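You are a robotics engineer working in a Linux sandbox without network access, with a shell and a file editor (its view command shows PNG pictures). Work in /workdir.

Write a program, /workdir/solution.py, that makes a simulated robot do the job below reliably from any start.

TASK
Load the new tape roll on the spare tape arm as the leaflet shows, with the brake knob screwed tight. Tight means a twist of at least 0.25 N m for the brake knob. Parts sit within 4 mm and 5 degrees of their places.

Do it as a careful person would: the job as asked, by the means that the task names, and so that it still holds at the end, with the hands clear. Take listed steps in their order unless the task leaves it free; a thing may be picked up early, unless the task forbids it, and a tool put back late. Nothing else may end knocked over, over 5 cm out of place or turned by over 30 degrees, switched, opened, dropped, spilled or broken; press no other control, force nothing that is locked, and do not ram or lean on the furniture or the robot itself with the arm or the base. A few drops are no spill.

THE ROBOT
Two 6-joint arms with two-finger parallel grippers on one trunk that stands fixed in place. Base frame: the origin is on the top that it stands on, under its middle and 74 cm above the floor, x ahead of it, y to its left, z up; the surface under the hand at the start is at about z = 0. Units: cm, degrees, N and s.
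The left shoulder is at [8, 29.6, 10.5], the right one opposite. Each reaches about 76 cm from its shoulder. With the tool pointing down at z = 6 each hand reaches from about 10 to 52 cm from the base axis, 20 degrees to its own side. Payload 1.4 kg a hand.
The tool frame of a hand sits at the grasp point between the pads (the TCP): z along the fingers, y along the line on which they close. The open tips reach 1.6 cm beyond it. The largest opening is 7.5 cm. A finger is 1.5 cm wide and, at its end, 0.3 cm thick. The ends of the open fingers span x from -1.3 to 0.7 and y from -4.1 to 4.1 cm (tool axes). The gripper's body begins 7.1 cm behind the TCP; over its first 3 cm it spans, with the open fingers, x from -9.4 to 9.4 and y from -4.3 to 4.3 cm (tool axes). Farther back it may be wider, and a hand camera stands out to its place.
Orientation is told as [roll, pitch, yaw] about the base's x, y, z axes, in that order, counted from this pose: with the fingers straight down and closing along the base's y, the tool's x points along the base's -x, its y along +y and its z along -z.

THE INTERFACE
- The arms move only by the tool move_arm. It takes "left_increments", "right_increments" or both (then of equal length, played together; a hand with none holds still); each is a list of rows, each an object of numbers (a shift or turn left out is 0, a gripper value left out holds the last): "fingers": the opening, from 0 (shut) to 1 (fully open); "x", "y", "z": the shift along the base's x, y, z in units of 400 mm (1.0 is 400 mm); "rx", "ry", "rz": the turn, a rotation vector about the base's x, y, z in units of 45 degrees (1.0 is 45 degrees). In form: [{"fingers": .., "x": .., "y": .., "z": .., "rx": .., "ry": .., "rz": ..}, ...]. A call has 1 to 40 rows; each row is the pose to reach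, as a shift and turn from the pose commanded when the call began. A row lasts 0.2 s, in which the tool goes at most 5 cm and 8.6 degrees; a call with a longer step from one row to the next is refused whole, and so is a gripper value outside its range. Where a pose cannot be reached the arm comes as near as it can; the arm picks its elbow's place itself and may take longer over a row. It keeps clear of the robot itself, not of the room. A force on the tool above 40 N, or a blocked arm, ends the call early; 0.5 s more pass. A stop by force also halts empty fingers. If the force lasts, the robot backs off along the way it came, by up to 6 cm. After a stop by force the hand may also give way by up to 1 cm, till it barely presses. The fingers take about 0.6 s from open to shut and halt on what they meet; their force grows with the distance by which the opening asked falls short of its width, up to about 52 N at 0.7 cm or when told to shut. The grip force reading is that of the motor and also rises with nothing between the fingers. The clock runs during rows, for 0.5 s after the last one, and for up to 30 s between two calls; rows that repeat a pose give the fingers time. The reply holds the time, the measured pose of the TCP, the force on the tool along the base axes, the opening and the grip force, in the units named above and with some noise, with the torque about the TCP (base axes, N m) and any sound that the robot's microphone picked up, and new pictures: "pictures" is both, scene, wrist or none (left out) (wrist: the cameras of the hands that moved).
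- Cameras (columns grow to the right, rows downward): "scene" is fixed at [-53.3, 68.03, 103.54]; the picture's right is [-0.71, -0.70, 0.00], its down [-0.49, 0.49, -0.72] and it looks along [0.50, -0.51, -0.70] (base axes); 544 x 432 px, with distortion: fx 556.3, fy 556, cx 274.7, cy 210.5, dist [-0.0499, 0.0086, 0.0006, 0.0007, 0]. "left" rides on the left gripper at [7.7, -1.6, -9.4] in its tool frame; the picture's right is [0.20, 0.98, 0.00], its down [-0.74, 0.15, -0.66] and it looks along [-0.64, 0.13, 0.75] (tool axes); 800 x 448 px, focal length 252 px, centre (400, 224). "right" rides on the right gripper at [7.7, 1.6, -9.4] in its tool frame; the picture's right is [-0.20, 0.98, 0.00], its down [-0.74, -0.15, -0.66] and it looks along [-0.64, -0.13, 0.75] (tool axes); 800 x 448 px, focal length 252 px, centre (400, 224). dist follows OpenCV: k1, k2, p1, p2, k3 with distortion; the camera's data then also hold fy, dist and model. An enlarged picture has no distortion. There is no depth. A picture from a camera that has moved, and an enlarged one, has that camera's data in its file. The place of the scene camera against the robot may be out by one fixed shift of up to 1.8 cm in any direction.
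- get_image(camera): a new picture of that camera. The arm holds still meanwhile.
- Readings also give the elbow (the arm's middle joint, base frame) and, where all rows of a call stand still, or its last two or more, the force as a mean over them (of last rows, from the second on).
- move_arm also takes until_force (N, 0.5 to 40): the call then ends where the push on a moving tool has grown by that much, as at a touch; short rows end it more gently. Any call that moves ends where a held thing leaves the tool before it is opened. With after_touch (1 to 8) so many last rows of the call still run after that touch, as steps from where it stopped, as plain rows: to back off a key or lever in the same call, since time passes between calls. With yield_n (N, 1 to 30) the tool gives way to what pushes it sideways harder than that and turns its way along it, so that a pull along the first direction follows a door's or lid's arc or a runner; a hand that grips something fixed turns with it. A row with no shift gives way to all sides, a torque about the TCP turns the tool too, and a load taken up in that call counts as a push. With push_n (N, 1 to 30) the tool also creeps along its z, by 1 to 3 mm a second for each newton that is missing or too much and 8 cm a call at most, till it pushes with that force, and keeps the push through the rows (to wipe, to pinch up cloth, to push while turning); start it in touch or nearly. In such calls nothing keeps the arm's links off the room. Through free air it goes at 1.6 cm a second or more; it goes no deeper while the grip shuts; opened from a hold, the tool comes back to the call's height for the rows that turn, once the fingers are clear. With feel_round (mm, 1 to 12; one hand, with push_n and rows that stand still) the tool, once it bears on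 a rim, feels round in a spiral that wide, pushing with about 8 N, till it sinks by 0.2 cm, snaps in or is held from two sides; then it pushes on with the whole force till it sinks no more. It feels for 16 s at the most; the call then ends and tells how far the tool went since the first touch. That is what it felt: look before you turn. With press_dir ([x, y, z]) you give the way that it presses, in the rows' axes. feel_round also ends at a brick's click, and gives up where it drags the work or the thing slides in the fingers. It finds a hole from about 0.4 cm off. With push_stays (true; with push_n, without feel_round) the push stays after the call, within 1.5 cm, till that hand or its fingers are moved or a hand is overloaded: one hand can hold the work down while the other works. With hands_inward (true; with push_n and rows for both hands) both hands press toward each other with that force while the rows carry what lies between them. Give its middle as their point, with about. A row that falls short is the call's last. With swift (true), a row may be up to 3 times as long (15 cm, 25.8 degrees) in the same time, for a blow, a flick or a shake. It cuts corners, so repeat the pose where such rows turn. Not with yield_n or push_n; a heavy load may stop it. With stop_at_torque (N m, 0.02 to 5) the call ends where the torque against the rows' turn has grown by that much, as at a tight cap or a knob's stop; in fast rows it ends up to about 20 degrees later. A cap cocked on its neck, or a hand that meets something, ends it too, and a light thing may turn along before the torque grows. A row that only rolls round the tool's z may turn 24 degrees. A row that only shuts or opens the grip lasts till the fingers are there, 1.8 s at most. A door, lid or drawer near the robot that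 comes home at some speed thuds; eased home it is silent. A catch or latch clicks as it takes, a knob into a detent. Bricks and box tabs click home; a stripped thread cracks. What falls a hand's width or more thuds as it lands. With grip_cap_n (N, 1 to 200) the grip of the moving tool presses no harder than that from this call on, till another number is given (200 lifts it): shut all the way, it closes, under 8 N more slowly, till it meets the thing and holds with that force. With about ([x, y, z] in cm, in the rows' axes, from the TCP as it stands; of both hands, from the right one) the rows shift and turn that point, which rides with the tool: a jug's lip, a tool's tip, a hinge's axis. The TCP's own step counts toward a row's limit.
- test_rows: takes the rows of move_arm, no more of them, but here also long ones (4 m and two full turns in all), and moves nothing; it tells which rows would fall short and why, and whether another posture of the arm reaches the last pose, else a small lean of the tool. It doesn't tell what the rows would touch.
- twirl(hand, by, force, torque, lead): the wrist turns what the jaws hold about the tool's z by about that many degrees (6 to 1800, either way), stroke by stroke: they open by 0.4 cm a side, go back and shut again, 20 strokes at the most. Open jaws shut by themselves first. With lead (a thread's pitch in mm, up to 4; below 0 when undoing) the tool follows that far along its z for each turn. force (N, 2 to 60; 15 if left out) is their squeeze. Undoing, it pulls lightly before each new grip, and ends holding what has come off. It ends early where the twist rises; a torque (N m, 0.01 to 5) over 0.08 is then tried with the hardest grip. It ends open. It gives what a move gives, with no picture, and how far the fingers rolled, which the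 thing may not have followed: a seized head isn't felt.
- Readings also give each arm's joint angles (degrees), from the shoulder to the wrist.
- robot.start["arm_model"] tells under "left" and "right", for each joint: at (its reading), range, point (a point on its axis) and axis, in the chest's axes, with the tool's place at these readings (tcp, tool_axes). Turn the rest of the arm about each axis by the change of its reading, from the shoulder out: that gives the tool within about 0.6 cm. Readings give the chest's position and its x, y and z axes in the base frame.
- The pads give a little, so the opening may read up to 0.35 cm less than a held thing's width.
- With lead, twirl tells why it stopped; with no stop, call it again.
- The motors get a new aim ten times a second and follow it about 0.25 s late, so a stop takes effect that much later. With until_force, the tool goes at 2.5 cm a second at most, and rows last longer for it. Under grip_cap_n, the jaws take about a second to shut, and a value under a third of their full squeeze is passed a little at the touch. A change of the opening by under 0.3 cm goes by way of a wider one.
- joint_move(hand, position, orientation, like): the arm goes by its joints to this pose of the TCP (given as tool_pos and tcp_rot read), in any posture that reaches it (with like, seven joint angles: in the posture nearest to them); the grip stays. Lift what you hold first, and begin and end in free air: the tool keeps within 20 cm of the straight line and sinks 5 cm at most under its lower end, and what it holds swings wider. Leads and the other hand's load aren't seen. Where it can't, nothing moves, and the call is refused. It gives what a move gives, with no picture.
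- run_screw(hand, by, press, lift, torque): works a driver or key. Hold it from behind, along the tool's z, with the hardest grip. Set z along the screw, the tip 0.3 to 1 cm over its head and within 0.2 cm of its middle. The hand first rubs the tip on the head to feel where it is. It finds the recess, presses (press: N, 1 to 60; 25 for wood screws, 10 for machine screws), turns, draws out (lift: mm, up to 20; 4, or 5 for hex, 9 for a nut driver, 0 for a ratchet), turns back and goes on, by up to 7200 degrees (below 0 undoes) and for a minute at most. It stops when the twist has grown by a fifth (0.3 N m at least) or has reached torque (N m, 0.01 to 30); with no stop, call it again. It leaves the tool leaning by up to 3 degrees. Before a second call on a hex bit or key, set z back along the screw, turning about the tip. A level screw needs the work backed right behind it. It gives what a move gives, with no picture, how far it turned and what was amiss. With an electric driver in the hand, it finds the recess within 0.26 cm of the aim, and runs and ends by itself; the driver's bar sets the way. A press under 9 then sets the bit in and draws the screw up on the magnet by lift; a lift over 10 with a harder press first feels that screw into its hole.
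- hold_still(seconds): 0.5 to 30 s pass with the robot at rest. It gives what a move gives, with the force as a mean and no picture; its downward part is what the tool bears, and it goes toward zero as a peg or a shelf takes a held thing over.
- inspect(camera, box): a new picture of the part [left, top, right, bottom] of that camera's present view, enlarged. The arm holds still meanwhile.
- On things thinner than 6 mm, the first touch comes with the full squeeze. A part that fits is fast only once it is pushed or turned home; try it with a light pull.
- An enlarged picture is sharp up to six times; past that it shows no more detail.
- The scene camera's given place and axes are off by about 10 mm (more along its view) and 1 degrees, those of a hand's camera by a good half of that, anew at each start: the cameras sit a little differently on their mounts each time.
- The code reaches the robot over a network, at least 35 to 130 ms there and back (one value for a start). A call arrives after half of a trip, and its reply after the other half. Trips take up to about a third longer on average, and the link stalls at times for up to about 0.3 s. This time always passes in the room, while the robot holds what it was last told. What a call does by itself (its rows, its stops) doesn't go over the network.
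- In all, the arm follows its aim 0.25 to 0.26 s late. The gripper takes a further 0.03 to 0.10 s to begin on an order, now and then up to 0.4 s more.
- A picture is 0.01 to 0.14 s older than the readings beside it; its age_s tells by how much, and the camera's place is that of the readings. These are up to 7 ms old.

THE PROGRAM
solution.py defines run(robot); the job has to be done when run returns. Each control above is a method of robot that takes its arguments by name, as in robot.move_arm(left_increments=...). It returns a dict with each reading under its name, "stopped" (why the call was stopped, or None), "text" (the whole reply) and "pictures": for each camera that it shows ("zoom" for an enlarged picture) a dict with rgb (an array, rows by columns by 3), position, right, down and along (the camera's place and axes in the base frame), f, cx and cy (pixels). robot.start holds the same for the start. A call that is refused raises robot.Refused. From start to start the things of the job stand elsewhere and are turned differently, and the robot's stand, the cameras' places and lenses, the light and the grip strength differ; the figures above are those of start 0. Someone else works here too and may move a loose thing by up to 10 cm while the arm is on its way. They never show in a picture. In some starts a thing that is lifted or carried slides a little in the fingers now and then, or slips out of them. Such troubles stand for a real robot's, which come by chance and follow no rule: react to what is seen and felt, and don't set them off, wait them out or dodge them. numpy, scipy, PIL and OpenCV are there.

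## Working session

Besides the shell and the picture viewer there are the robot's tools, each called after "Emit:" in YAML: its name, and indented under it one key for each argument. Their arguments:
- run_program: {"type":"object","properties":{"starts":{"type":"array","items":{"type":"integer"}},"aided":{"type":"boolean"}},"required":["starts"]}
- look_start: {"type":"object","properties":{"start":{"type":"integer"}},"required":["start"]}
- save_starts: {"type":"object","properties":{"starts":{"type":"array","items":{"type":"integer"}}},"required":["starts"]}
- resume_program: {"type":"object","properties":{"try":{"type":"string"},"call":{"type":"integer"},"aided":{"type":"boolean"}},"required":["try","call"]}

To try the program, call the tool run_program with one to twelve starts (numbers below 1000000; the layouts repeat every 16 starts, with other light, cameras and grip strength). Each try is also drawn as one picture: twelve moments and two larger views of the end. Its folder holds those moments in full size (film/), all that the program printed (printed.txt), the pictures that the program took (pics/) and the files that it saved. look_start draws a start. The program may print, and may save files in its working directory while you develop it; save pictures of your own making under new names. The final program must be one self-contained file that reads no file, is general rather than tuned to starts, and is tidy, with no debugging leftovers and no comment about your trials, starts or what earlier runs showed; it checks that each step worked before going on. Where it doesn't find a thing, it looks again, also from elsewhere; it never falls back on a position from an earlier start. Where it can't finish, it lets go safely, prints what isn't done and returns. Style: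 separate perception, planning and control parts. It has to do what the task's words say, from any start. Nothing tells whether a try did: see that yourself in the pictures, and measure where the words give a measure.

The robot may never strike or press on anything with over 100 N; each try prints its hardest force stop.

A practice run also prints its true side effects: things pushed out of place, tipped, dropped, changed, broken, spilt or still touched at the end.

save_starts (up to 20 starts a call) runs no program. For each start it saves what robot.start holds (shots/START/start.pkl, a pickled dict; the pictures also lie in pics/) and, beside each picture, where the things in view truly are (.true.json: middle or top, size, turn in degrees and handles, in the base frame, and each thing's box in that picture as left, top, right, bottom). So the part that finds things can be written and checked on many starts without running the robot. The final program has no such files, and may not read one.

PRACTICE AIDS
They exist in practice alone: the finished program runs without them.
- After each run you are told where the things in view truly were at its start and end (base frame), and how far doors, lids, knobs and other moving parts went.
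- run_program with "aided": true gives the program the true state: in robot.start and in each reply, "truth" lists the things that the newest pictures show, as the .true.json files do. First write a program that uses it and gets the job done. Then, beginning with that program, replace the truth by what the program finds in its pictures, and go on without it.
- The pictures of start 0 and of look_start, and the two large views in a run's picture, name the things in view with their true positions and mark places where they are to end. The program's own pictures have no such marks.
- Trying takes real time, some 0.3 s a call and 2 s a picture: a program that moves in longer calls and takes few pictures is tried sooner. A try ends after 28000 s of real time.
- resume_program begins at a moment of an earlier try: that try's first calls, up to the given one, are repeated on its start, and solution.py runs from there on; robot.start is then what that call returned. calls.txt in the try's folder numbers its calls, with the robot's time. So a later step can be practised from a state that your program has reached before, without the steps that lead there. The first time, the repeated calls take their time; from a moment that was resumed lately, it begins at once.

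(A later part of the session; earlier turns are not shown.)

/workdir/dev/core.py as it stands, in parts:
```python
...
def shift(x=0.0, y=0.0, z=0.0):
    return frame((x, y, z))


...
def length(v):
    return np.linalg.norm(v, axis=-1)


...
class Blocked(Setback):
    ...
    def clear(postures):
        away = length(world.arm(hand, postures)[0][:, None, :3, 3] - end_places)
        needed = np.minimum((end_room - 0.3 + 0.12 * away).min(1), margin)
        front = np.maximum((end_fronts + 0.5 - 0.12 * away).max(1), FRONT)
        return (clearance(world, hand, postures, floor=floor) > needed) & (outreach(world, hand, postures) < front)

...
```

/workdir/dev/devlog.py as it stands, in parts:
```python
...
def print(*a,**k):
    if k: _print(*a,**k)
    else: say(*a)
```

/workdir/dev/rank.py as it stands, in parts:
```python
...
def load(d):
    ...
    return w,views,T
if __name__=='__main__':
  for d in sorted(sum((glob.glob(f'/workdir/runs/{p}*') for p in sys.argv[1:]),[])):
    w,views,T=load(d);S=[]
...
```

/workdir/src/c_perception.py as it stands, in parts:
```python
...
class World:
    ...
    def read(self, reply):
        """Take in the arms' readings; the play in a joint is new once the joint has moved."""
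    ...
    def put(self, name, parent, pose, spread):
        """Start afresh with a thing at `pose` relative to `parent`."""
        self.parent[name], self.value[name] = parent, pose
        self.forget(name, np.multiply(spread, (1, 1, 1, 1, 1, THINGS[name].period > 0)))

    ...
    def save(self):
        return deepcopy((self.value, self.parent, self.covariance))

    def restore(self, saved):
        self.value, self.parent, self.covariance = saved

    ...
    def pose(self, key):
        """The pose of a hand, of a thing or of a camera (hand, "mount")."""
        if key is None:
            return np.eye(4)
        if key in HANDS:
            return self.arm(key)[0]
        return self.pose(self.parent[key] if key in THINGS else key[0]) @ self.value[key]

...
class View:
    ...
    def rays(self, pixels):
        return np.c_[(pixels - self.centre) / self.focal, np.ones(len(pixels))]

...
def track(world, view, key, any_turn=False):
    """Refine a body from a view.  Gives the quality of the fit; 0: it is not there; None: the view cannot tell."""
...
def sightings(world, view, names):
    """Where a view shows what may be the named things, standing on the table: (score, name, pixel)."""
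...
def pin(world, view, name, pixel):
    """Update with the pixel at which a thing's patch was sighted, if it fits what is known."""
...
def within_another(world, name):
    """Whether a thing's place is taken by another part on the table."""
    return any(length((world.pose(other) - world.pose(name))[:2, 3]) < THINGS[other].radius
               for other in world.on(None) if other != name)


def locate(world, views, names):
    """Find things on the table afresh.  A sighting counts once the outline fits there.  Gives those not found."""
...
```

Emit:
run_program:
  starts: [311,312,313,314,315,316,317,318,319,320,321,322]
  aided: true

```text
start 311: the program ran to its end; ended at 51 s after 30 calls; force stops 0; side effects: none; picture: runs/037_start311/film.png
truly, at the start (base frame, cm): ribbed roll hub middle [31.5, -39.6, 3.3], turned -93.0 degrees; new sealer tape roll middle [26.7, -2.0, 2.4], turned 42.0 degrees; keeper disc middle [31.9, -53.7, 1.0], turned 72.0 degrees; brake knob middle [19.0, -18.4, 1.2], turned -152.0 degrees; leaflet middle [55.4, 7.2, 13.3], turned -97.0 degrees
truly, at the end (base frame, cm): ribbed roll hub middle [31.5, -39.6, 3.3], turned -93.0 degrees; new sealer tape roll middle [26.7, -2.0, 2.4], turned 42.0 degrees; keeper disc middle [31.9, -53.7, 1.0], turned 72.0 degrees; brake knob middle [19.0, -18.4, 1.2], turned -152.0 degrees; leaflet middle [55.4, 7.2, 13.3], turned -97.0 degrees
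arm 4/11 e0.0 | hub 5/25 e0.9 | roll 8/0 e1.0 | disc 4/0 e1.0 | knob 4/2 e0.8 cpu 9

start 312: the program ran to its end; ended at 49 s after 30 calls; force stops 0; side effects: none; picture: runs/037_start312/film.png
truly, at the start (base frame, cm): ribbed roll hub middle [29.5, 8.0, 3.3], turned -41.0 degrees; new sealer tape roll middle [25.1, 28.2, 2.4], turned -76.0 degrees; keeper disc middle [24.0, -26.5, 1.0], turned 49.0 degrees; brake knob middle [40.3, -22.2, 1.2], turned 47.0 degrees; leaflet middle [56.5, 9.0, 13.3], turned -89.0 degrees
truly, at the end (base frame, cm): ribbed roll hub middle [29.5, 8.0, 3.3], turned -41.0 degrees; new sealer tape roll middle [25.1, 28.2, 2.4], turned -76.0 degrees; keeper disc middle [24.0, -26.5, 1.0], turned 49.0 degrees; brake knob middle [40.3, -22.2, 1.2], turned 47.0 degrees; leaflet middle [56.5, 9.0, 13.3], turned -89.0 degrees
arm 7/13 e0.0 | hub 8/25 e1.8 | roll 3/1 e1.8 | disc 5/0 e1.8 | knob 6/1 e1.8 cpu 9

start 313: the program ran to its end; ended at 48 s after 30 calls; force stops 0; side effects: none; picture: runs/037_start313/film.png
truly, at the start (base frame, cm): ribbed roll hub middle [19.5, -21.8, 3.3], turned 108.0 degrees; new sealer tape roll middle [34.9, 39.5, 2.4], turned -119.0 degrees; keeper disc middle [37.2, -45.1, 1.0], turned -164.0 degrees; brake knob middle [16.7, 6.3, 1.2], turned -134.0 degrees; leaflet middle [59.7, 30.1, 13.3], turned -91.0 degrees
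truly, at the end (base frame, cm): ribbed roll hub middle [19.5, -21.8, 3.3], turned 108.0 degrees; new sealer tape roll middle [34.9, 39.5, 2.4], turned -119.0 degrees; keeper disc middle [37.2, -45.1, 1.0], turned -164.0 degrees; brake knob middle [16.7, 6.3, 1.2], turned -134.0 degrees; leaflet middle [59.7, 30.1, 13.3], turned -91.0 degrees
arm 8/12 e0.0 | hub 4/18 e1.6 | roll 5/0 e2.6 | disc 4/0 e1.2 | knob 5/0 e2.0 cpu 10

start 314: the program ran to its end; ended at 50 s after 30 calls; force stops 0; side effects: none; picture: runs/037_start314/film.png
truly, at the start (base frame, cm): ribbed roll hub middle [18.4, -1.4, 3.3], turned -177.0 degrees; new sealer tape roll middle [31.1, 36.3, 2.4], turned -115.0 degrees; keeper disc middle [18.7, -19.4, 1.0], turned -51.0 degrees; brake knob middle [44.0, -2.7, 1.2], turned 40.0 degrees; leaflet middle [57.7, 37.0, 13.3], turned -97.0 degrees
truly, at the end (base frame, cm): ribbed roll hub middle [18.4, -1.4, 3.3], turned -177.0 degrees; new sealer tape roll middle [31.1, 36.3, 2.4], turned -115.0 degrees; keeper disc middle [18.7, -19.4, 1.0], turned -51.0 degrees; brake knob middle [44.0, -2.7, 1.2], turned 40.0 degrees; leaflet middle [57.7, 37.0, 13.3], turned -97.0 degrees
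arm 6/7 e0.0 | hub 8/8 e1.4 | roll 3/0 e1.7 | disc 4/0 e1.3 | knob 6/1 e1.5 cpu 9

start 315: the program ran to its end; ended at 49 s after 30 calls; force stops 0; side effects: none; picture: runs/037_start315/film.png
truly, at the start (base frame, cm): ribbed roll hub middle [18.2, -36.4, 3.3], turned -109.0 degrees; new sealer tape roll middle [25.1, 16.8, 2.4], turned -83.0 degrees; keeper disc middle [23.9, -60.0, 1.0], turned -99.0 degrees; brake knob middle [23.2, -4.9, 1.2], turned 34.0 degrees; leaflet middle [49.0, 9.8, 13.3], turned -85.0 degrees
truly, at the end (base frame, cm): ribbed roll hub middle [18.2, -36.4, 3.3], turned -109.0 degrees; new sealer tape roll middle [25.1, 16.8, 2.4], turned -83.0 degrees; keeper disc middle [23.9, -60.0, 1.0], turned -99.0 degrees; brake knob middle [23.2, -4.9, 1.2], turned 34.0 degrees; leaflet middle [49.0, 9.8, 13.3], turned -85.0 degrees
arm 4/14 e0.0 | hub 5/18 e0.4 | roll 5/0 e0.5 | disc 3/0 e0.4 | knob 6/4 e0.4 cpu 10

start 316: the program ran to its end; ended at 48 s after 30 calls; force stops 0; side effects: none; picture: runs/037_start316/film.png
truly, at the start (base frame, cm): ribbed roll hub middle [22.8, -4.9, 3.3], turned -91.0 degrees; new sealer tape roll middle [22.2, 46.6, 2.4], turned -138.0 degrees; keeper disc middle [17.9, 10.4, 1.0], turned -48.0 degrees; brake knob middle [24.1, 26.9, 1.2], turned 166.0 degrees; leaflet middle [55.6, 53.9, 13.3], turned -108.0 degrees
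truly, at the end (base frame, cm): ribbed roll hub middle [22.8, -4.9, 3.3], turned -91.0 degrees; new sealer tape roll middle [22.2, 46.6, 2.4], turned -138.0 degrees; keeper disc middle [17.9, 10.4, 1.0], turned -48.0 degrees; brake knob middle [24.1, 26.9, 1.2], turned 166.0 degrees; leaflet middle [55.6, 53.9, 13.3], turned -108.0 degrees
arm 3/13 e0.0 | hub 7/6 e0.3 | roll 3/0 e1.1 | disc 5/0 e0.5 | knob 1/1 e0.7 cpu 8

start 317: the program ran to its end; ended at 50 s after 30 calls; force stops 0; side effects: none; picture: runs/037_start317/film.png
truly, at the start (base frame, cm): ribbed roll hub middle [23.9, -21.1, 3.3], turned -169.0 degrees; new sealer tape roll middle [19.4, 13.7, 2.4], turned -65.0 degrees; keeper disc middle [29.1, -38.6, 1.0], turned -143.0 degrees; brake knob middle [15.6, -7.9, 1.2], turned -167.0 degrees; leaflet middle [58.8, 16.7, 13.3], turned -104.0 degrees
truly, at the end (base frame, cm): ribbed roll hub middle [23.9, -21.1, 3.3], turned -169.0 degrees; new sealer tape roll middle [19.4, 13.7, 2.4], turned -65.0 degrees; keeper disc middle [29.1, -38.6, 1.0], turned -143.0 degrees; brake knob middle [15.6, -7.9, 1.2], turned -167.0 degrees; leaflet middle [58.8, 16.7, 13.3], turned -104.0 degrees
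arm 7/3 e0.0 | hub 4/20 e1.6 | roll 5/0 e1.8 | disc 5/0 e1.5 | knob 5/2 e1.8 cpu 9

start 318: the program ran to its end; ended at 50 s after 30 calls; force stops 0; side effects: none; picture: runs/037_start318/film.png
truly, at the start (base frame, cm): ribbed roll hub middle [30.2, -34.8, 3.3], turned -122.0 degrees; new sealer tape roll middle [32.6, 7.3, 2.4], turned -169.0 degrees; keeper disc middle [36.8, -57.1, 1.0], turned -105.0 degrees; brake knob middle [21.0, -12.1, 1.2], turned -172.0 degrees; leaflet middle [59.6, 12.5, 13.3], turned -80.0 degrees
truly, at the end (base frame, cm): ribbed roll hub middle [30.2, -34.8, 3.3], turned -122.0 degrees; new sealer tape roll middle [32.6, 7.3, 2.4], turned -169.0 degrees; keeper disc middle [36.8, -57.1, 1.0], turned -105.0 degrees; brake knob middle [21.0, -12.1, 1.2], turned -172.0 degrees; leaflet middle [59.6, 12.5, 13.3], turned -80.0 degrees
arm 6/7 e0.0 | hub 5/18 e1.0 | roll 7/0 e0.7 | disc 4/0 e1.2 | knob 4/4 e0.7 cpu 9

start 319: the program ran to its end; ended at 49 s after 30 calls; force stops 0; side effects: none; picture: runs/037_start319/film.png
truly, at the start (base frame, cm): ribbed roll hub middle [20.9, 9.8, 3.3], turned -111.0 degrees; new sealer tape roll middle [31.9, 26.7, 2.4], turned -3.0 degrees; keeper disc middle [28.3, -33.5, 1.0], turned 99.0 degrees; brake knob middle [19.7, -5.7, 1.2], turned -133.0 degrees; leaflet middle [59.8, 30.6, 13.3], turned -85.0 degrees
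truly, at the end (base frame, cm): ribbed roll hub middle [20.9, 9.8, 3.3], turned -111.0 degrees; new sealer tape roll middle [31.9, 26.7, 2.4], turned -3.0 degrees; keeper disc middle [28.3, -33.5, 1.0], turned 99.0 degrees; brake knob middle [19.7, -5.7, 1.2], turned -133.0 degrees; leaflet middle [59.8, 30.6, 13.3], turned -85.0 degrees
arm 8/6 e0.0 | hub 6/46 e1.8 | roll 4/0 e2.3 | disc 4/0 e1.6 | knob 5/0 e1.6 cpu 9

start 320: the program ran to its end; ended at 49 s after 30 calls; force stops 0; side effects: none; picture: runs/037_start320/film.png
truly, at the start (base frame, cm): ribbed roll hub middle [21.0, -14.2, 3.3], turned 172.0 degrees; new sealer tape roll middle [22.4, 35.8, 2.4], turned 163.0 degrees; keeper disc middle [23.9, -43.0, 1.0], turned 48.0 degrees; brake knob middle [28.4, 10.7, 1.2], turned 16.0 degrees; leaflet middle [49.2, 14.8, 13.3], turned -87.0 degrees
truly, at the end (base frame, cm): ribbed roll hub middle [21.0, -14.2, 3.3], turned 172.0 degrees; new sealer tape roll middle [22.4, 35.8, 2.4], turned 163.0 degrees; keeper disc middle [23.9, -43.0, 1.0], turned 48.0 degrees; brake knob middle [28.4, 10.7, 1.2], turned 16.0 degrees; leaflet middle [49.2, 14.8, 13.3], turned -87.0 degrees
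arm 7/13 e0.0 | hub 5/12 e0.2 | roll 5/0 e0.3 | disc 4/0 e0.3 | knob 3/6 e0.1 cpu 9

start 321: the program ran to its end; ended at 51 s after 30 calls; force stops 0; side effects: none; picture: runs/037_start321/film.png
truly, at the start (base frame, cm): ribbed roll hub middle [24.5, -30.9, 3.3], turned -147.0 degrees; new sealer tape roll middle [18.1, 4.7, 2.4], turned 111.0 degrees; keeper disc middle [31.1, -52.2, 1.0], turned 60.0 degrees; brake knob middle [21.7, -18.3, 1.2], turned 89.0 degrees; leaflet middle [52.2, 10.0, 13.3], turned -79.0 degrees
truly, at the end (base frame, cm): ribbed roll hub middle [24.5, -30.9, 3.3], turned -147.0 degrees; new sealer tape roll middle [18.1, 4.7, 2.4], turned 111.0 degrees; keeper disc middle [31.1, -52.2, 1.0], turned 60.0 degrees; brake knob middle [21.7, -18.3, 1.2], turned 89.0 degrees; leaflet middle [52.2, 10.0, 13.3], turned -79.0 degrees
arm 3/9 e0.0 | hub 4/24 e1.2 | roll 6/0 e1.2 | disc 4/0 e1.3 | knob 1/6 e61.0 cpu 8

start 322: the program ran to its end; ended at 47 s after 30 calls; force stops 0; side effects: none; picture: runs/037_start322/film.png
truly, at the start (base frame, cm): ribbed roll hub middle [30.8, -1.0, 3.3], turned 140.0 degrees; new sealer tape roll middle [29.5, 41.9, 2.4], turned -85.0 degrees; keeper disc middle [5.7, -13.7, 1.0], turned -28.0 degrees; brake knob middle [33.5, -21.7, 1.2], turned -52.0 degrees; leaflet middle [57.0, 37.4, 13.3], turned -87.0 degrees
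truly, at the end (base frame, cm): ribbed roll hub middle [30.8, -1.0, 3.3], turned 140.0 degrees; new sealer tape roll middle [29.5, 41.9, 2.4], turned -85.0 degrees; keeper disc middle [5.7, -13.7, 1.0], turned -28.0 degrees; brake knob middle [33.5, -21.7, 1.2], turned -52.0 degrees; leaflet middle [57.0, 37.4, 13.3], turned -87.0 degrees
arm 5/9 e0.0 | hub 8/4 e0.5 | roll 4/0 e0.1 | disc 7/1 e0.7 | knob 1/2 e0.8 cpu 9
```

Emit:
run_program:
  starts: [323,324,325,326,327,328,329,330,331,332,333,334]
  aided: true

```text
start 323: the program ran to its end; ended at 49 s after 30 calls; force stops 0; side effects: none; picture: runs/038_start323/film.png
truly, at the start (base frame, cm): ribbed roll hub middle [46.9, -30.4, 3.3], turned 31.0 degrees; new sealer tape roll middle [38.4, 24.5, 2.4], turned -43.0 degrees; keeper disc middle [12.4, 9.7, 1.0], turned 121.0 degrees; brake knob middle [20.4, -14.9, 1.2], turned -130.0 degrees; leaflet middle [63.4, 38.9, 13.3], turned -90.0 degrees
truly, at the end (base frame, cm): ribbed roll hub middle [46.9, -30.4, 3.3], turned 31.0 degrees; new sealer tape roll middle [38.4, 24.5, 2.4], turned -43.0 degrees; keeper disc middle [12.4, 9.7, 1.0], turned 121.0 degrees; brake knob middle [20.4, -14.9, 1.2], turned -130.0 degrees; leaflet middle [63.4, 38.9, 13.3], turned -90.0 degrees
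arm 7/5 e0.0 | hub 5/23 e0.2 | roll 5/0 e0.5 | disc 7/1 e0.6 | knob 3/3 e0.4 cpu 10

start 324: the program ran to its end; ended at 50 s after 30 calls; force stops 0; side effects: none; picture: runs/038_start324/film.png
truly, at the start (base frame, cm): ribbed roll hub middle [33.3, 15.6, 3.3], turned 15.0 degrees; new sealer tape roll middle [34.4, 36.2, 2.4], turned 37.0 degrees; keeper disc middle [18.8, -18.5, 1.0], turned -4.0 degrees; brake knob middle [27.7, -6.9, 1.2], turned -25.0 degrees; leaflet middle [62.5, 18.9, 13.3], turned -93.0 degrees
truly, at the end (base frame, cm): ribbed roll hub middle [33.3, 15.6, 3.3], turned 15.0 degrees; new sealer tape roll middle [34.4, 36.2, 2.4], turned 37.0 degrees; keeper disc middle [18.8, -18.5, 1.0], turned -4.0 degrees; brake knob middle [27.7, -6.9, 1.2], turned -25.0 degrees; leaflet middle [62.5, 18.9, 13.3], turned -93.0 degrees
arm 8/20 e0.0 | hub 7/14 e0.5 | roll 5/0 e0.5 | disc 4/0 e0.7 | knob 4/6 e0.5 cpu 11

start 325: the program ran to its end; ended at 49 s after 30 calls; force stops 0; side effects: none; picture: runs/038_start325/film.png
truly, at the start (base frame, cm): ribbed roll hub middle [21.6, -19.3, 3.3], turned 85.0 degrees; new sealer tape roll middle [29.6, 10.5, 2.4], turned 51.0 degrees; keeper disc middle [34.4, -33.6, 1.0], turned -75.0 degrees; brake knob middle [31.4, -20.1, 1.2], turned -60.0 degrees; leaflet middle [58.5, 18.9, 13.3], turned -91.0 degrees
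truly, at the end (base frame, cm): ribbed roll hub middle [21.6, -19.3, 3.3], turned 85.0 degrees; new sealer tape roll middle [29.6, 10.5, 2.4], turned 51.0 degrees; keeper disc middle [34.4, -33.6, 1.0], turned -75.0 degrees; brake knob middle [31.4, -20.1, 1.2], turned -60.0 degrees; leaflet middle [58.5, 18.9, 13.3], turned -91.0 degrees
arm 7/5 e0.0 | hub 4/49 e1.6 | roll 6/0 e1.8 | disc 5/1 e1.8 | knob 3/2 e1.8 cpu 10

start 326: the program ran to its end; ended at 50 s after 30 calls; force stops 0; side effects: none; picture: runs/038_start326/film.png
truly, at the start (base frame, cm): ribbed roll hub middle [13.2, -11.1, 3.3], turned 151.0 degrees; new sealer tape roll middle [21.8, 14.0, 2.4], turned 0.0 degrees; keeper disc middle [27.8, -23.3, 1.0], turned 22.0 degrees; brake knob middle [41.0, -13.9, 1.2], turned 61.0 degrees; leaflet middle [53.4, 33.3, 13.3], turned -107.0 degrees
truly, at the end (base frame, cm): ribbed roll hub middle [13.2, -11.1, 3.3], turned 151.0 degrees; new sealer tape roll middle [21.8, 14.0, 2.4], turned 0.0 degrees; keeper disc middle [27.8, -23.3, 1.0], turned 22.0 degrees; brake knob middle [41.0, -13.9, 1.2], turned 61.0 degrees; leaflet middle [53.4, 33.3, 13.3], turned -107.0 degrees
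arm 5/10 e0.0 | hub 5/6 e1.2 | roll 5/0 e0.7 | disc 4/0 e1.2 | knob 4/3 e1.0 cpu 10

start 327: the program ran to its end; ended at 49 s after 30 calls; force stops 0; side effects: none; picture: runs/038_start327/film.png
truly, at the start (base frame, cm): ribbed roll hub middle [31.5, -39.6, 3.3], turned -93.0 degrees; new sealer tape roll middle [26.7, -2.0, 2.4], turned 42.0 degrees; keeper disc middle [31.9, -53.7, 1.0], turned 72.0 degrees; brake knob middle [19.0, -18.4, 1.2], turned -152.0 degrees; leaflet middle [55.4, 7.2, 13.3], turned -97.0 degrees
truly, at the end (base frame, cm): ribbed roll hub middle [31.5, -39.6, 3.3], turned -93.0 degrees; new sealer tape roll middle [26.7, -2.0, 2.4], turned 42.0 degrees; keeper disc middle [31.9, -53.7, 1.0], turned 72.0 degrees; brake knob middle [19.0, -18.4, 1.2], turned -152.0 degrees; leaflet middle [55.4, 7.2, 13.3], turned -97.0 degrees
arm 5/9 e0.0 | hub 6/48 e1.3 | roll 8/0 e0.9 | disc 4/0 e1.5 | knob 4/4 e0.9 cpu 10

start 328: the program ran to its end; ended at 48 s after 30 calls; force stops 0; side effects: none; picture: runs/038_start328/film.png
truly, at the start (base frame, cm): ribbed roll hub middle [29.5, 8.0, 3.3], turned -41.0 degrees; new sealer tape roll middle [25.1, 28.2, 2.4], turned -76.0 degrees; keeper disc middle [24.0, -26.5, 1.0], turned 49.0 degrees; brake knob middle [40.3, -22.2, 1.2], turned 47.0 degrees; leaflet middle [56.5, 9.0, 13.3], turned -89.0 degrees
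truly, at the end (base frame, cm): ribbed roll hub middle [29.5, 8.0, 3.3], turned -41.0 degrees; new sealer tape roll middle [25.1, 28.2, 2.4], turned -76.0 degrees; keeper disc middle [24.0, -26.5, 1.0], turned 49.0 degrees; brake knob middle [40.3, -22.2, 1.2], turned 47.0 degrees; leaflet middle [56.5, 9.0, 13.3], turned -89.0 degrees
arm 7/9 e0.0 | hub 8/49 e1.2 | roll 3/1 e1.2 | disc 5/0 e1.2 | knob 6/1 e1.2 cpu 11

start 329: the program ran to its end; ended at 49 s after 30 calls; force stops 0; side effects: none; picture: runs/038_start329/film.png
truly, at the start (base frame, cm): ribbed roll hub middle [19.5, -21.8, 3.3], turned 108.0 degrees; new sealer tape roll middle [34.9, 39.5, 2.4], turned -119.0 degrees; keeper disc middle [37.2, -45.1, 1.0], turned -164.0 degrees; brake knob middle [16.7, 6.3, 1.2], turned -134.0 degrees; leaflet middle [59.7, 30.1, 13.3], turned -91.0 degrees
truly, at the end (base frame, cm): ribbed roll hub middle [19.5, -21.8, 3.3], turned 108.0 degrees; new sealer tape roll middle [34.9, 39.5, 2.4], turned -119.0 degrees; keeper disc middle [37.2, -45.1, 1.0], turned -164.0 degrees; brake knob middle [16.7, 6.3, 1.2], turned -134.0 degrees; leaflet middle [59.7, 30.1, 13.3], turned -91.0 degrees
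arm 8/5 e0.0 | hub 4/11 e1.2 | roll 4/0 e1.0 | disc 4/1 e1.2 | knob 5/1 e1.1 cpu 11

start 330: the program ran to its end; ended at 49 s after 30 calls; force stops 0; side effects: none; picture: runs/038_start330/film.png
truly, at the start (base frame, cm): ribbed roll hub middle [18.4, -1.4, 3.3], turned -177.0 degrees; new sealer tape roll middle [31.1, 36.3, 2.4], turned -115.0 degrees; keeper disc middle [18.7, -19.4, 1.0], turned -51.0 degrees; brake knob middle [44.0, -2.7, 1.2], turned 40.0 degrees; leaflet middle [57.7, 37.0, 13.3], turned -97.0 degrees
truly, at the end (base frame, cm): ribbed roll hub middle [18.4, -1.4, 3.3], turned -177.0 degrees; new sealer tape roll middle [31.1, 36.3, 2.4], turned -115.0 degrees; keeper disc middle [18.7, -19.4, 1.0], turned -51.0 degrees; brake knob middle [44.0, -2.7, 1.2], turned 40.0 degrees; leaflet middle [57.7, 37.0, 13.3], turned -97.0 degrees
arm 6/14 e0.0 | hub 8/11 e0.9 | roll 3/0 e1.2 | disc 4/0 e0.8 | knob 5/4 e1.1 cpu 11

start 331: the program ran to its end; ended at 49 s after 30 calls; force stops 0; side effects: none; picture: runs/038_start331/film.png
truly, at the start (base frame, cm): ribbed roll hub middle [18.2, -36.4, 3.3], turned -109.0 degrees; new sealer tape roll middle [25.1, 16.8, 2.4], turned -83.0 degrees; keeper disc middle [23.9, -60.0, 1.0], turned -99.0 degrees; brake knob middle [23.2, -4.9, 1.2], turned 34.0 degrees; leaflet middle [49.0, 9.8, 13.3], turned -85.0 degrees
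truly, at the end (base frame, cm): new sealer tape roll middle [25.1, 16.8, 2.4], turned -83.0 degrees; keeper disc middle [23.9, -60.0, 1.0], turned -99.0 degrees; brake knob middle [23.2, -4.9, 1.2], turned 34.0 degrees; leaflet middle [49.0, 9.8, 13.3], turned -85.0 degrees
arm 4/10 e0.0 | hub 5/15 e0.7 | roll 4/0 e0.7 | disc 3/0 e0.8 | knob 6/4 e0.7 cpu 10

start 332: the program ran to its end; ended at 48 s after 30 calls; force stops 0; side effects: none; picture: runs/038_start332/film.png
truly, at the start (base frame, cm): ribbed roll hub middle [22.8, -4.9, 3.3], turned -91.0 degrees; new sealer tape roll middle [22.2, 46.6, 2.4], turned -138.0 degrees; keeper disc middle [17.9, 10.4, 1.0], turned -48.0 degrees; brake knob middle [24.1, 26.9, 1.2], turned 166.0 degrees; leaflet middle [55.6, 53.9, 13.3], turned -108.0 degrees
truly, at the end (base frame, cm): ribbed roll hub middle [22.8, -4.9, 3.3], turned -91.0 degrees; new sealer tape roll middle [22.2, 46.6, 2.4], turned -138.0 degrees; keeper disc middle [17.9, 10.4, 1.0], turned -48.0 degrees; brake knob middle [24.1, 26.9, 1.2], turned 166.0 degrees; leaflet middle [55.6, 53.9, 13.3], turned -108.0 degrees
arm 4/10 e0.0 | hub 7/5 e0.2 | roll 3/0 e0.3 | disc 5/0 e0.1 | knob 3/0 e0.0 cpu 10

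start 333: the program ran to its end; ended at 49 s after 30 calls; force stops 0; side effects: none; picture: runs/038_start333/film.png
truly, at the start (base frame, cm): ribbed roll hub middle [23.9, -21.1, 3.3], turned -169.0 degrees; new sealer tape roll middle [19.4, 13.7, 2.4], turned -65.0 degrees; keeper disc middle [29.1, -38.6, 1.0], turned -143.0 degrees; brake knob middle [15.6, -7.9, 1.2], turned -167.0 degrees; leaflet middle [58.8, 16.7, 13.3], turned -104.0 degrees
truly, at the end (base frame, cm): ribbed roll hub middle [23.9, -21.1, 3.3], turned -169.0 degrees; new sealer tape roll middle [19.4, 13.7, 2.4], turned -65.0 degrees; keeper disc middle [29.1, -38.6, 1.0], turned -143.0 degrees; brake knob middle [15.6, -7.9, 1.2], turned -167.0 degrees; leaflet middle [58.8, 16.7, 13.3], turned -104.0 degrees
arm 7/10 e0.0 | hub 4/22 e1.1 | roll 5/0 e0.9 | disc 5/0 e1.1 | knob 5/4 e1.0 cpu 10

start 334: the program ran to its end; ended at 48 s after 30 calls; force stops 0; side effects: none; picture: runs/038_start334/film.png
truly, at the start (base frame, cm): ribbed roll hub middle [30.2, -34.8, 3.3], turned -122.0 degrees; new sealer tape roll middle [32.6, 7.3, 2.4], turned -169.0 degrees; keeper disc middle [36.8, -57.1, 1.0], turned -105.0 degrees; brake knob middle [21.0, -12.1, 1.2], turned -172.0 degrees; leaflet middle [59.6, 12.5, 13.3], turned -80.0 degrees
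truly, at the end (base frame, cm): ribbed roll hub middle [30.2, -34.8, 3.3], turned -122.0 degrees; new sealer tape roll middle [32.6, 7.3, 2.4], turned -169.0 degrees; keeper disc middle [36.8, -57.1, 1.0], turned -105.0 degrees; brake knob middle [21.0, -12.1, 1.2], turned -172.0 degrees; leaflet middle [59.6, 12.5, 13.3], turned -80.0 degrees
arm 5/8 e0.0 | hub 5/26 e1.2 | roll 7/0 e0.9 | disc 4/0 e1.4 | knob 2/1 e50.8 cpu 11
```

Emit:
run_program:
  starts: [335,336,337,338,339,340,341,342,343,344,345,346]
  aided: true

```text
start 335: the program ran to its end; ended at 48 s after 30 calls; force stops 0; side effects: none; picture: runs/039_start335/film.png
truly, at the start (base frame, cm): ribbed roll hub middle [20.9, 9.8, 3.3], turned -111.0 degrees; new sealer tape roll middle [31.9, 26.7, 2.4], turned -3.0 degrees; keeper disc middle [28.3, -33.5, 1.0], turned 99.0 degrees; brake knob middle [19.7, -5.7, 1.2], turned -133.0 degrees; leaflet middle [59.8, 30.6, 13.3], turned -85.0 degrees
truly, at the end (base frame, cm): ribbed roll hub middle [20.9, 9.8, 3.3], turned -111.0 degrees; new sealer tape roll middle [31.9, 26.7, 2.4], turned -3.0 degrees; keeper disc middle [28.3, -33.5, 1.0], turned 99.0 degrees; brake knob middle [19.7, -5.7, 1.2], turned -133.0 degrees; leaflet middle [59.8, 30.6, 13.3], turned -85.0 degrees
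arm 8/9 e0.0 | hub 5/51 e1.9 | roll 4/0 e2.2 | disc 4/0 e1.6 | knob 6/4 e1.8 cpu 9

start 336: the program ran to its end; ended at 50 s after 30 calls; force stops 0; side effects: none; picture: runs/039_start336/film.png
truly, at the start (base frame, cm): ribbed roll hub middle [21.0, -14.2, 3.3], turned 172.0 degrees; new sealer tape roll middle [22.4, 35.8, 2.4], turned 163.0 degrees; keeper disc middle [23.9, -43.0, 1.0], turned 48.0 degrees; brake knob middle [28.4, 10.7, 1.2], turned 16.0 degrees; leaflet middle [49.2, 14.8, 13.3], turned -87.0 degrees
truly, at the end (base frame, cm): ribbed roll hub middle [21.0, -14.2, 3.3], turned 172.0 degrees; new sealer tape roll middle [22.4, 35.8, 2.4], turned 163.0 degrees; keeper disc middle [23.9, -43.0, 1.0], turned 48.0 degrees; brake knob middle [28.4, 10.7, 1.2], turned 16.0 degrees; leaflet middle [49.2, 14.8, 13.3], turned -87.0 degrees
arm 7/20 e0.0 | hub 5/9 e1.5 | roll 4/1 e2.3 | disc 5/0 e0.9 | knob 3/5 e1.9 cpu 10

start 337: the program ran to its end; ended at 49 s after 30 calls; force stops 0; side effects: none; picture: runs/039_start337/film.png
truly, at the start (base frame, cm): ribbed roll hub middle [24.5, -30.9, 3.3], turned -147.0 degrees; new sealer tape roll middle [18.1, 4.7, 2.4], turned 111.0 degrees; keeper disc middle [31.1, -52.2, 1.0], turned 60.0 degrees; brake knob middle [21.7, -18.3, 1.2], turned 89.0 degrees; leaflet middle [52.2, 10.0, 13.3], turned -79.0 degrees
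truly, at the end (base frame, cm): ribbed roll hub middle [24.5, -30.9, 3.3], turned -147.0 degrees; new sealer tape roll middle [18.1, 4.7, 2.4], turned 111.0 degrees; keeper disc middle [31.1, -52.2, 1.0], turned 60.0 degrees; brake knob middle [21.7, -18.3, 1.2], turned 89.0 degrees; leaflet middle [52.2, 10.0, 13.3], turned -79.0 degrees
arm 4/13 e0.0 | hub 4/25 e1.1 | roll 6/0 e0.6 | disc 4/0 e1.4 | knob 5/5 e0.9 cpu 10

start 338: the program ran to its end; ended at 48 s after 30 calls; force stops 0; side effects: none; picture: runs/039_start338/film.png
truly, at the start (base frame, cm): ribbed roll hub middle [30.8, -1.0, 3.3], turned 140.0 degrees; new sealer tape roll middle [29.5, 41.9, 2.4], turned -85.0 degrees; keeper disc middle [5.7, -13.7, 1.0], turned -28.0 degrees; brake knob middle [33.5, -21.7, 1.2], turned -52.0 degrees; leaflet middle [57.0, 37.4, 13.3], turned -87.0 degrees
truly, at the end (base frame, cm): ribbed roll hub middle [30.8, -1.0, 3.3], turned 140.0 degrees; new sealer tape roll middle [29.5, 41.9, 2.4], turned -85.0 degrees; keeper disc middle [5.7, -13.7, 1.0], turned -28.0 degrees; brake knob middle [33.5, -21.7, 1.2], turned -52.0 degrees; leaflet middle [57.0, 37.4, 13.3], turned -87.0 degrees
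arm 5/8 e0.0 | hub 8/2 e0.5 | roll 4/0 e0.6 | disc 6/0 e0.6 | knob 3/2 e0.4 cpu 10

start 339: the program ran to its end; ended at 51 s after 30 calls; force stops 0; side effects: none; picture: runs/039_start339/film.png
truly, at the start (base frame, cm): ribbed roll hub middle [46.9, -30.4, 3.3], turned 31.0 degrees; new sealer tape roll middle [38.4, 24.5, 2.4], turned -43.0 degrees; keeper disc middle [12.4, 9.7, 1.0], turned 121.0 degrees; brake knob middle [20.4, -14.9, 1.2], turned -130.0 degrees; leaflet middle [63.4, 38.9, 13.3], turned -90.0 degrees
truly, at the end (base frame, cm): ribbed roll hub middle [46.9, -30.4, 3.3], turned 31.0 degrees; new sealer tape roll middle [38.4, 24.5, 2.4], turned -43.0 degrees; keeper disc middle [12.4, 9.7, 1.0], turned 121.0 degrees; brake knob middle [20.4, -14.9, 1.2], turned -130.0 degrees; leaflet middle [63.4, 38.9, 13.3], turned -90.0 degrees
arm 7/6 e0.0 | hub 5/26 e0.6 | roll 5/0 e0.5 | disc 7/1 e0.2 | knob 4/1 e0.3 cpu 10

start 340: the program ran to its end; ended at 48 s after 30 calls; force stops 0; side effects: none; picture: runs/039_start340/film.png
truly, at the start (base frame, cm): ribbed roll hub middle [33.3, 15.6, 3.3], turned 15.0 degrees; new sealer tape roll middle [34.4, 36.2, 2.4], turned 37.0 degrees; keeper disc middle [18.8, -18.5, 1.0], turned -4.0 degrees; brake knob middle [27.7, -6.9, 1.2], turned -25.0 degrees; leaflet middle [62.5, 18.9, 13.3], turned -93.0 degrees
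truly, at the end (base frame, cm): ribbed roll hub middle [33.3, 15.6, 3.3], turned 15.0 degrees; new sealer tape roll middle [34.4, 36.2, 2.4], turned 37.0 degrees; keeper disc middle [18.8, -18.5, 1.0], turned -4.0 degrees; brake knob middle [27.7, -6.9, 1.2], turned -25.0 degrees; leaflet middle [62.5, 18.9, 13.3], turned -93.0 degrees
arm 8/6 e0.0 | hub 7/39 e0.8 | roll 4/0 e0.6 | disc 4/0 e0.9 | knob 5/0 e0.9 cpu 10

start 341: the program ran to its end; ended at 49 s after 30 calls; force stops 0; side effects: none; picture: runs/039_start341/film.png
truly, at the start (base frame, cm): ribbed roll hub middle [21.6, -19.3, 3.3], turned 85.0 degrees; new sealer tape roll middle [29.6, 10.5, 2.4], turned 51.0 degrees; keeper disc middle [34.4, -33.6, 1.0], turned -75.0 degrees; brake knob middle [31.4, -20.1, 1.2], turned -60.0 degrees; leaflet middle [58.5, 18.9, 13.3], turned -91.0 degrees
truly, at the end (base frame, cm): ribbed roll hub middle [21.6, -19.3, 3.3], turned 85.0 degrees; new sealer tape roll middle [29.6, 10.5, 2.4], turned 51.0 degrees; keeper disc middle [34.4, -33.6, 1.0], turned -75.0 degrees; brake knob middle [31.4, -20.1, 1.2], turned -60.0 degrees; leaflet middle [58.5, 18.9, 13.3], turned -91.0 degrees
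arm 7/10 e0.0 | hub 5/41 e0.8 | roll 6/0 e0.7 | disc 5/0 e0.8 | knob 3/4 e0.7 cpu 9

start 342: the program ran to its end; ended at 49 s after 30 calls; force stops 0; side effects: none; picture: runs/039_start342/film.png
truly, at the start (base frame, cm): ribbed roll hub middle [13.2, -11.1, 3.3], turned 151.0 degrees; new sealer tape roll middle [21.8, 14.0, 2.4], turned 0.0 degrees; keeper disc middle [27.8, -23.3, 1.0], turned 22.0 degrees; brake knob middle [41.0, -13.9, 1.2], turned 61.0 degrees; leaflet middle [53.4, 33.3, 13.3], turned -107.0 degrees
truly, at the end (base frame, cm): ribbed roll hub middle [13.2, -11.1, 3.3], turned 151.0 degrees; new sealer tape roll middle [21.8, 14.0, 2.4], turned 0.0 degrees; keeper disc middle [27.8, -23.3, 1.0], turned 22.0 degrees; brake knob middle [41.0, -13.9, 1.2], turned 61.0 degrees; leaflet middle [53.4, 33.3, 13.3], turned -107.0 degrees
arm 8/10 e0.0 | hub 5/7 e1.1 | roll 5/0 e0.5 | disc 4/0 e1.1 | knob 5/2 e1.0 cpu 10

start 343: the program ran to its end; ended at 51 s after 30 calls; force stops 0; side effects: none; picture: runs/039_start343/film.png
truly, at the start (base frame, cm): ribbed roll hub middle [31.5, -39.6, 3.3], turned -93.0 degrees; new sealer tape roll middle [26.7, -2.0, 2.4], turned 42.0 degrees; keeper disc middle [31.9, -53.7, 1.0], turned 72.0 degrees; brake knob middle [19.0, -18.4, 1.2], turned -152.0 degrees; leaflet middle [55.4, 7.2, 13.3], turned -97.0 degrees
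truly, at the end (base frame, cm): ribbed roll hub middle [31.5, -39.6, 3.3], turned -93.0 degrees; new sealer tape roll middle [26.7, -2.0, 2.4], turned 42.0 degrees; keeper disc middle [31.9, -53.7, 1.0], turned 72.0 degrees; brake knob middle [19.0, -18.4, 1.2], turned -152.0 degrees; leaflet middle [55.4, 7.2, 13.3], turned -97.0 degrees
arm 5/10 e0.0 | hub 6/33 e0.4 | roll 8/0 e0.1 | disc 4/0 e0.5 | knob 4/3 e0.2 cpu 10

start 344: the program ran to its end; ended at 49 s after 30 calls; force stops 0; side effects: none; picture: runs/039_start344/film.png
truly, at the start (base frame, cm): ribbed roll hub middle [29.5, 8.0, 3.3], turned -41.0 degrees; new sealer tape roll middle [25.1, 28.2, 2.4], turned -76.0 degrees; keeper disc middle [24.0, -26.5, 1.0], turned 49.0 degrees; brake knob middle [40.3, -22.2, 1.2], turned 47.0 degrees; leaflet middle [56.5, 9.0, 13.3], turned -89.0 degrees
truly, at the end (base frame, cm): ribbed roll hub middle [29.5, 8.0, 3.3], turned -41.0 degrees; new sealer tape roll middle [25.1, 28.2, 2.4], turned -76.0 degrees; keeper disc middle [24.0, -26.5, 1.0], turned 49.0 degrees; brake knob middle [40.3, -22.2, 1.2], turned 47.0 degrees; leaflet middle [56.5, 9.0, 13.3], turned -89.0 degrees
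arm 7/22 e0.0 | hub 8/55 e1.3 | roll 3/1 e1.6 | disc 5/0 e0.7 | knob 6/5 e0.9 cpu 10

start 345: the program ran to its end; ended at 48 s after 30 calls; force stops 0; side effects: none; picture: runs/039_start345/film.png
truly, at the start (base frame, cm): ribbed roll hub middle [19.5, -21.8, 3.3], turned 108.0 degrees; new sealer tape roll middle [34.9, 39.5, 2.4], turned -119.0 degrees; keeper disc middle [37.2, -45.1, 1.0], turned -164.0 degrees; brake knob middle [16.7, 6.3, 1.2], turned -134.0 degrees; leaflet middle [59.7, 30.1, 13.3], turned -91.0 degrees
truly, at the end (base frame, cm): ribbed roll hub middle [19.5, -21.8, 3.3], turned 108.0 degrees; new sealer tape roll middle [34.9, 39.5, 2.4], turned -119.0 degrees; keeper disc middle [37.2, -45.1, 1.0], turned -164.0 degrees; brake knob middle [16.7, 6.3, 1.2], turned -134.0 degrees; leaflet middle [59.7, 30.1, 13.3], turned -91.0 degrees
arm 8/10 e0.0 | hub 4/16 e0.7 | roll 4/0 e0.3 | disc 4/1 e0.8 | knob 6/0 e0.6 cpu 9

start 346: the program ran to its end; ended at 51 s after 30 calls; force stops 0; side effects: none; picture: runs/039_start346/film.png
truly, at the start (base frame, cm): ribbed roll hub middle [18.4, -1.4, 3.3], turned -177.0 degrees; new sealer tape roll middle [31.1, 36.3, 2.4], turned -115.0 degrees; keeper disc middle [18.7, -19.4, 1.0], turned -51.0 degrees; brake knob middle [44.0, -2.7, 1.2], turned 40.0 degrees; leaflet middle [57.7, 37.0, 13.3], turned -97.0 degrees
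truly, at the end (base frame, cm): ribbed roll hub middle [18.4, -1.4, 3.3], turned -177.0 degrees; new sealer tape roll middle [31.1, 36.3, 2.4], turned -115.0 degrees; keeper disc middle [18.7, -19.4, 1.0], turned -51.0 degrees; brake knob middle [44.0, -2.7, 1.2], turned 40.0 degrees; leaflet middle [57.7, 37.0, 13.3], turned -97.0 degrees
arm 6/11 e0.0 | hub 8/7 e0.6 | roll 4/0 e0.9 | disc 4/0 e0.7 | knob 6/2 e0.9 cpu 11
```

```bash
cd /workdir && cat > dev/rank2.py <<'EOF'
from rank import *
def one(d):
    w,views,T=load(d);C.locate(w,views,('roll','disc','arm','hub'));S=[];out=[]
    for v in views:
        w.read(v.reply);cam=w.pose(v.camera)
        for s,n,px in C.sightings(w,v,['knob']):
            ray=cam[:3,:3]@v.rays(px[None])[0];p=cam[:3,3]+ray*(2.35-cam[2,3])/ray[2]
            b=w.save();w.put('knob',None,C.shift(*p[:2]),(10,10,.01,.002,.002,0));C.pin(w,v,'knob',px)
            q=0 if C.within_another(w,'knob') else C.track(w,v,'knob',any_turn=True);w.restore(b);v.slopes.clear()
            S.append((s,p[:2],q or 0,C.length(p[:2]-T['knob']['centre'][:2])<5,views.index(v),px))
    S.sort(key=lambda s:-s[0])
    return d[-3:]+' '+' '.join(f"{'T' if t else 'F'+str(p.round().astype(int))+'v%d'%i}{s*100:.0f}/{q*100:.0f}" for s,p,q,t,i,px in S if t or q)
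if __name__=='__main__':
    from multiprocessing import Pool
    for l in Pool(2).imap(one,sorted(sum((glob.glob(f'/workdir/runs/{p}*') for p in sys.argv[1:]),[]))): print(l,flush=True)
EOF
cd dev && OMP_NUM_THREADS=1 python rank2.py 036 037 038 039
```

```text
204 T60/88
300 T65/77 T50/81
301 T66/80 T57/81 T56/80 T52/89 T50/86 T44/81
302 T64/74 T61/76 T58/82 T58/82 T53/84
303 T66/80 T65/84 T61/86 T58/77 T45/83
304 T76/78 T70/79 T68/69 T57/83 T51/84
305 T68/88 T60/86 T60/86 T55/84 T46/79
306 T79/78 T62/85 T61/83
307 T64/87 T53/85 T45/83
308 T83/86 T71/79 T57/82 T55/80 T49/85
309 T82/75 T54/75 T47/86
310 T48/82 T46/75
311 T52/82 T48/82 T47/82 T45/86
312 T71/82 T66/83 T63/85 T58/80 T58/90 T52/79
313 T83/88 T70/88 T52/77 T50/85 T42/82
314 T67/83 T63/86 T62/85 T60/81 T53/84 T47/89
315 T54/93 T53/90 T51/81 T51/85 T49/85 T47/85
316 T59/88
317 T66/85 T64/88 T54/87 T54/85 T51/82
318 T69/81 T62/80 T55/85 T50/79 F[58 24]v848/59 T43/87
319 T61/84 T58/82 T46/79 T45/79 T43/80 T42/74
320 T67/88 T65/83 T46/80 T43/85
321 T52/87 T50/81 T45/80
322 T50/79
323 T71/80 T55/80 T53/76
324 T58/79 T54/78 T53/82 T47/79
325 T66/77 T58/75 T42/86
326 T65/88 T63/78 T48/83 T42/82
327 T66/83 T51/77 T49/86 T49/82
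328 T73/86 T71/83 T70/81 T61/89 T50/84 T44/79
329 T80/90 T59/81 T58/81 T51/77 T48/88
330 T68/83 T50/87 T47/86 T47/83 T45/81
331 T62/86 T57/83 T54/79 T46/86 T42/93 T40/81
332 T73/81 T49/82 T49/81
333 T77/89 T70/89 T66/84 T61/86 T47/82
334 F[57 24]v843/61 T40/87
335 T71/86 T61/79 T59/81 T59/85 T53/79
336 T65/90 T45/83
337 T52/84 T46/88 T45/84 T43/83
338 T78/81 T66/87 T53/87
339 T53/85 T48/84 T47/82 T42/88
340 T61/80 T50/74 T49/65 T48/85 T47/82 T43/78
341 T60/79 T51/84 T48/84
342 T66/78 T63/86 T46/81
343 T60/81 T56/83 T45/80 T43/79 T42/76
344 T69/83 T63/83 T61/89 T52/81 T51/80 T46/75
345 T65/88 T61/89 T56/84 T54/80 T45/86 T42/82
346 T70/79 T68/86 T64/88 T55/86 T54/82 T49/81
```

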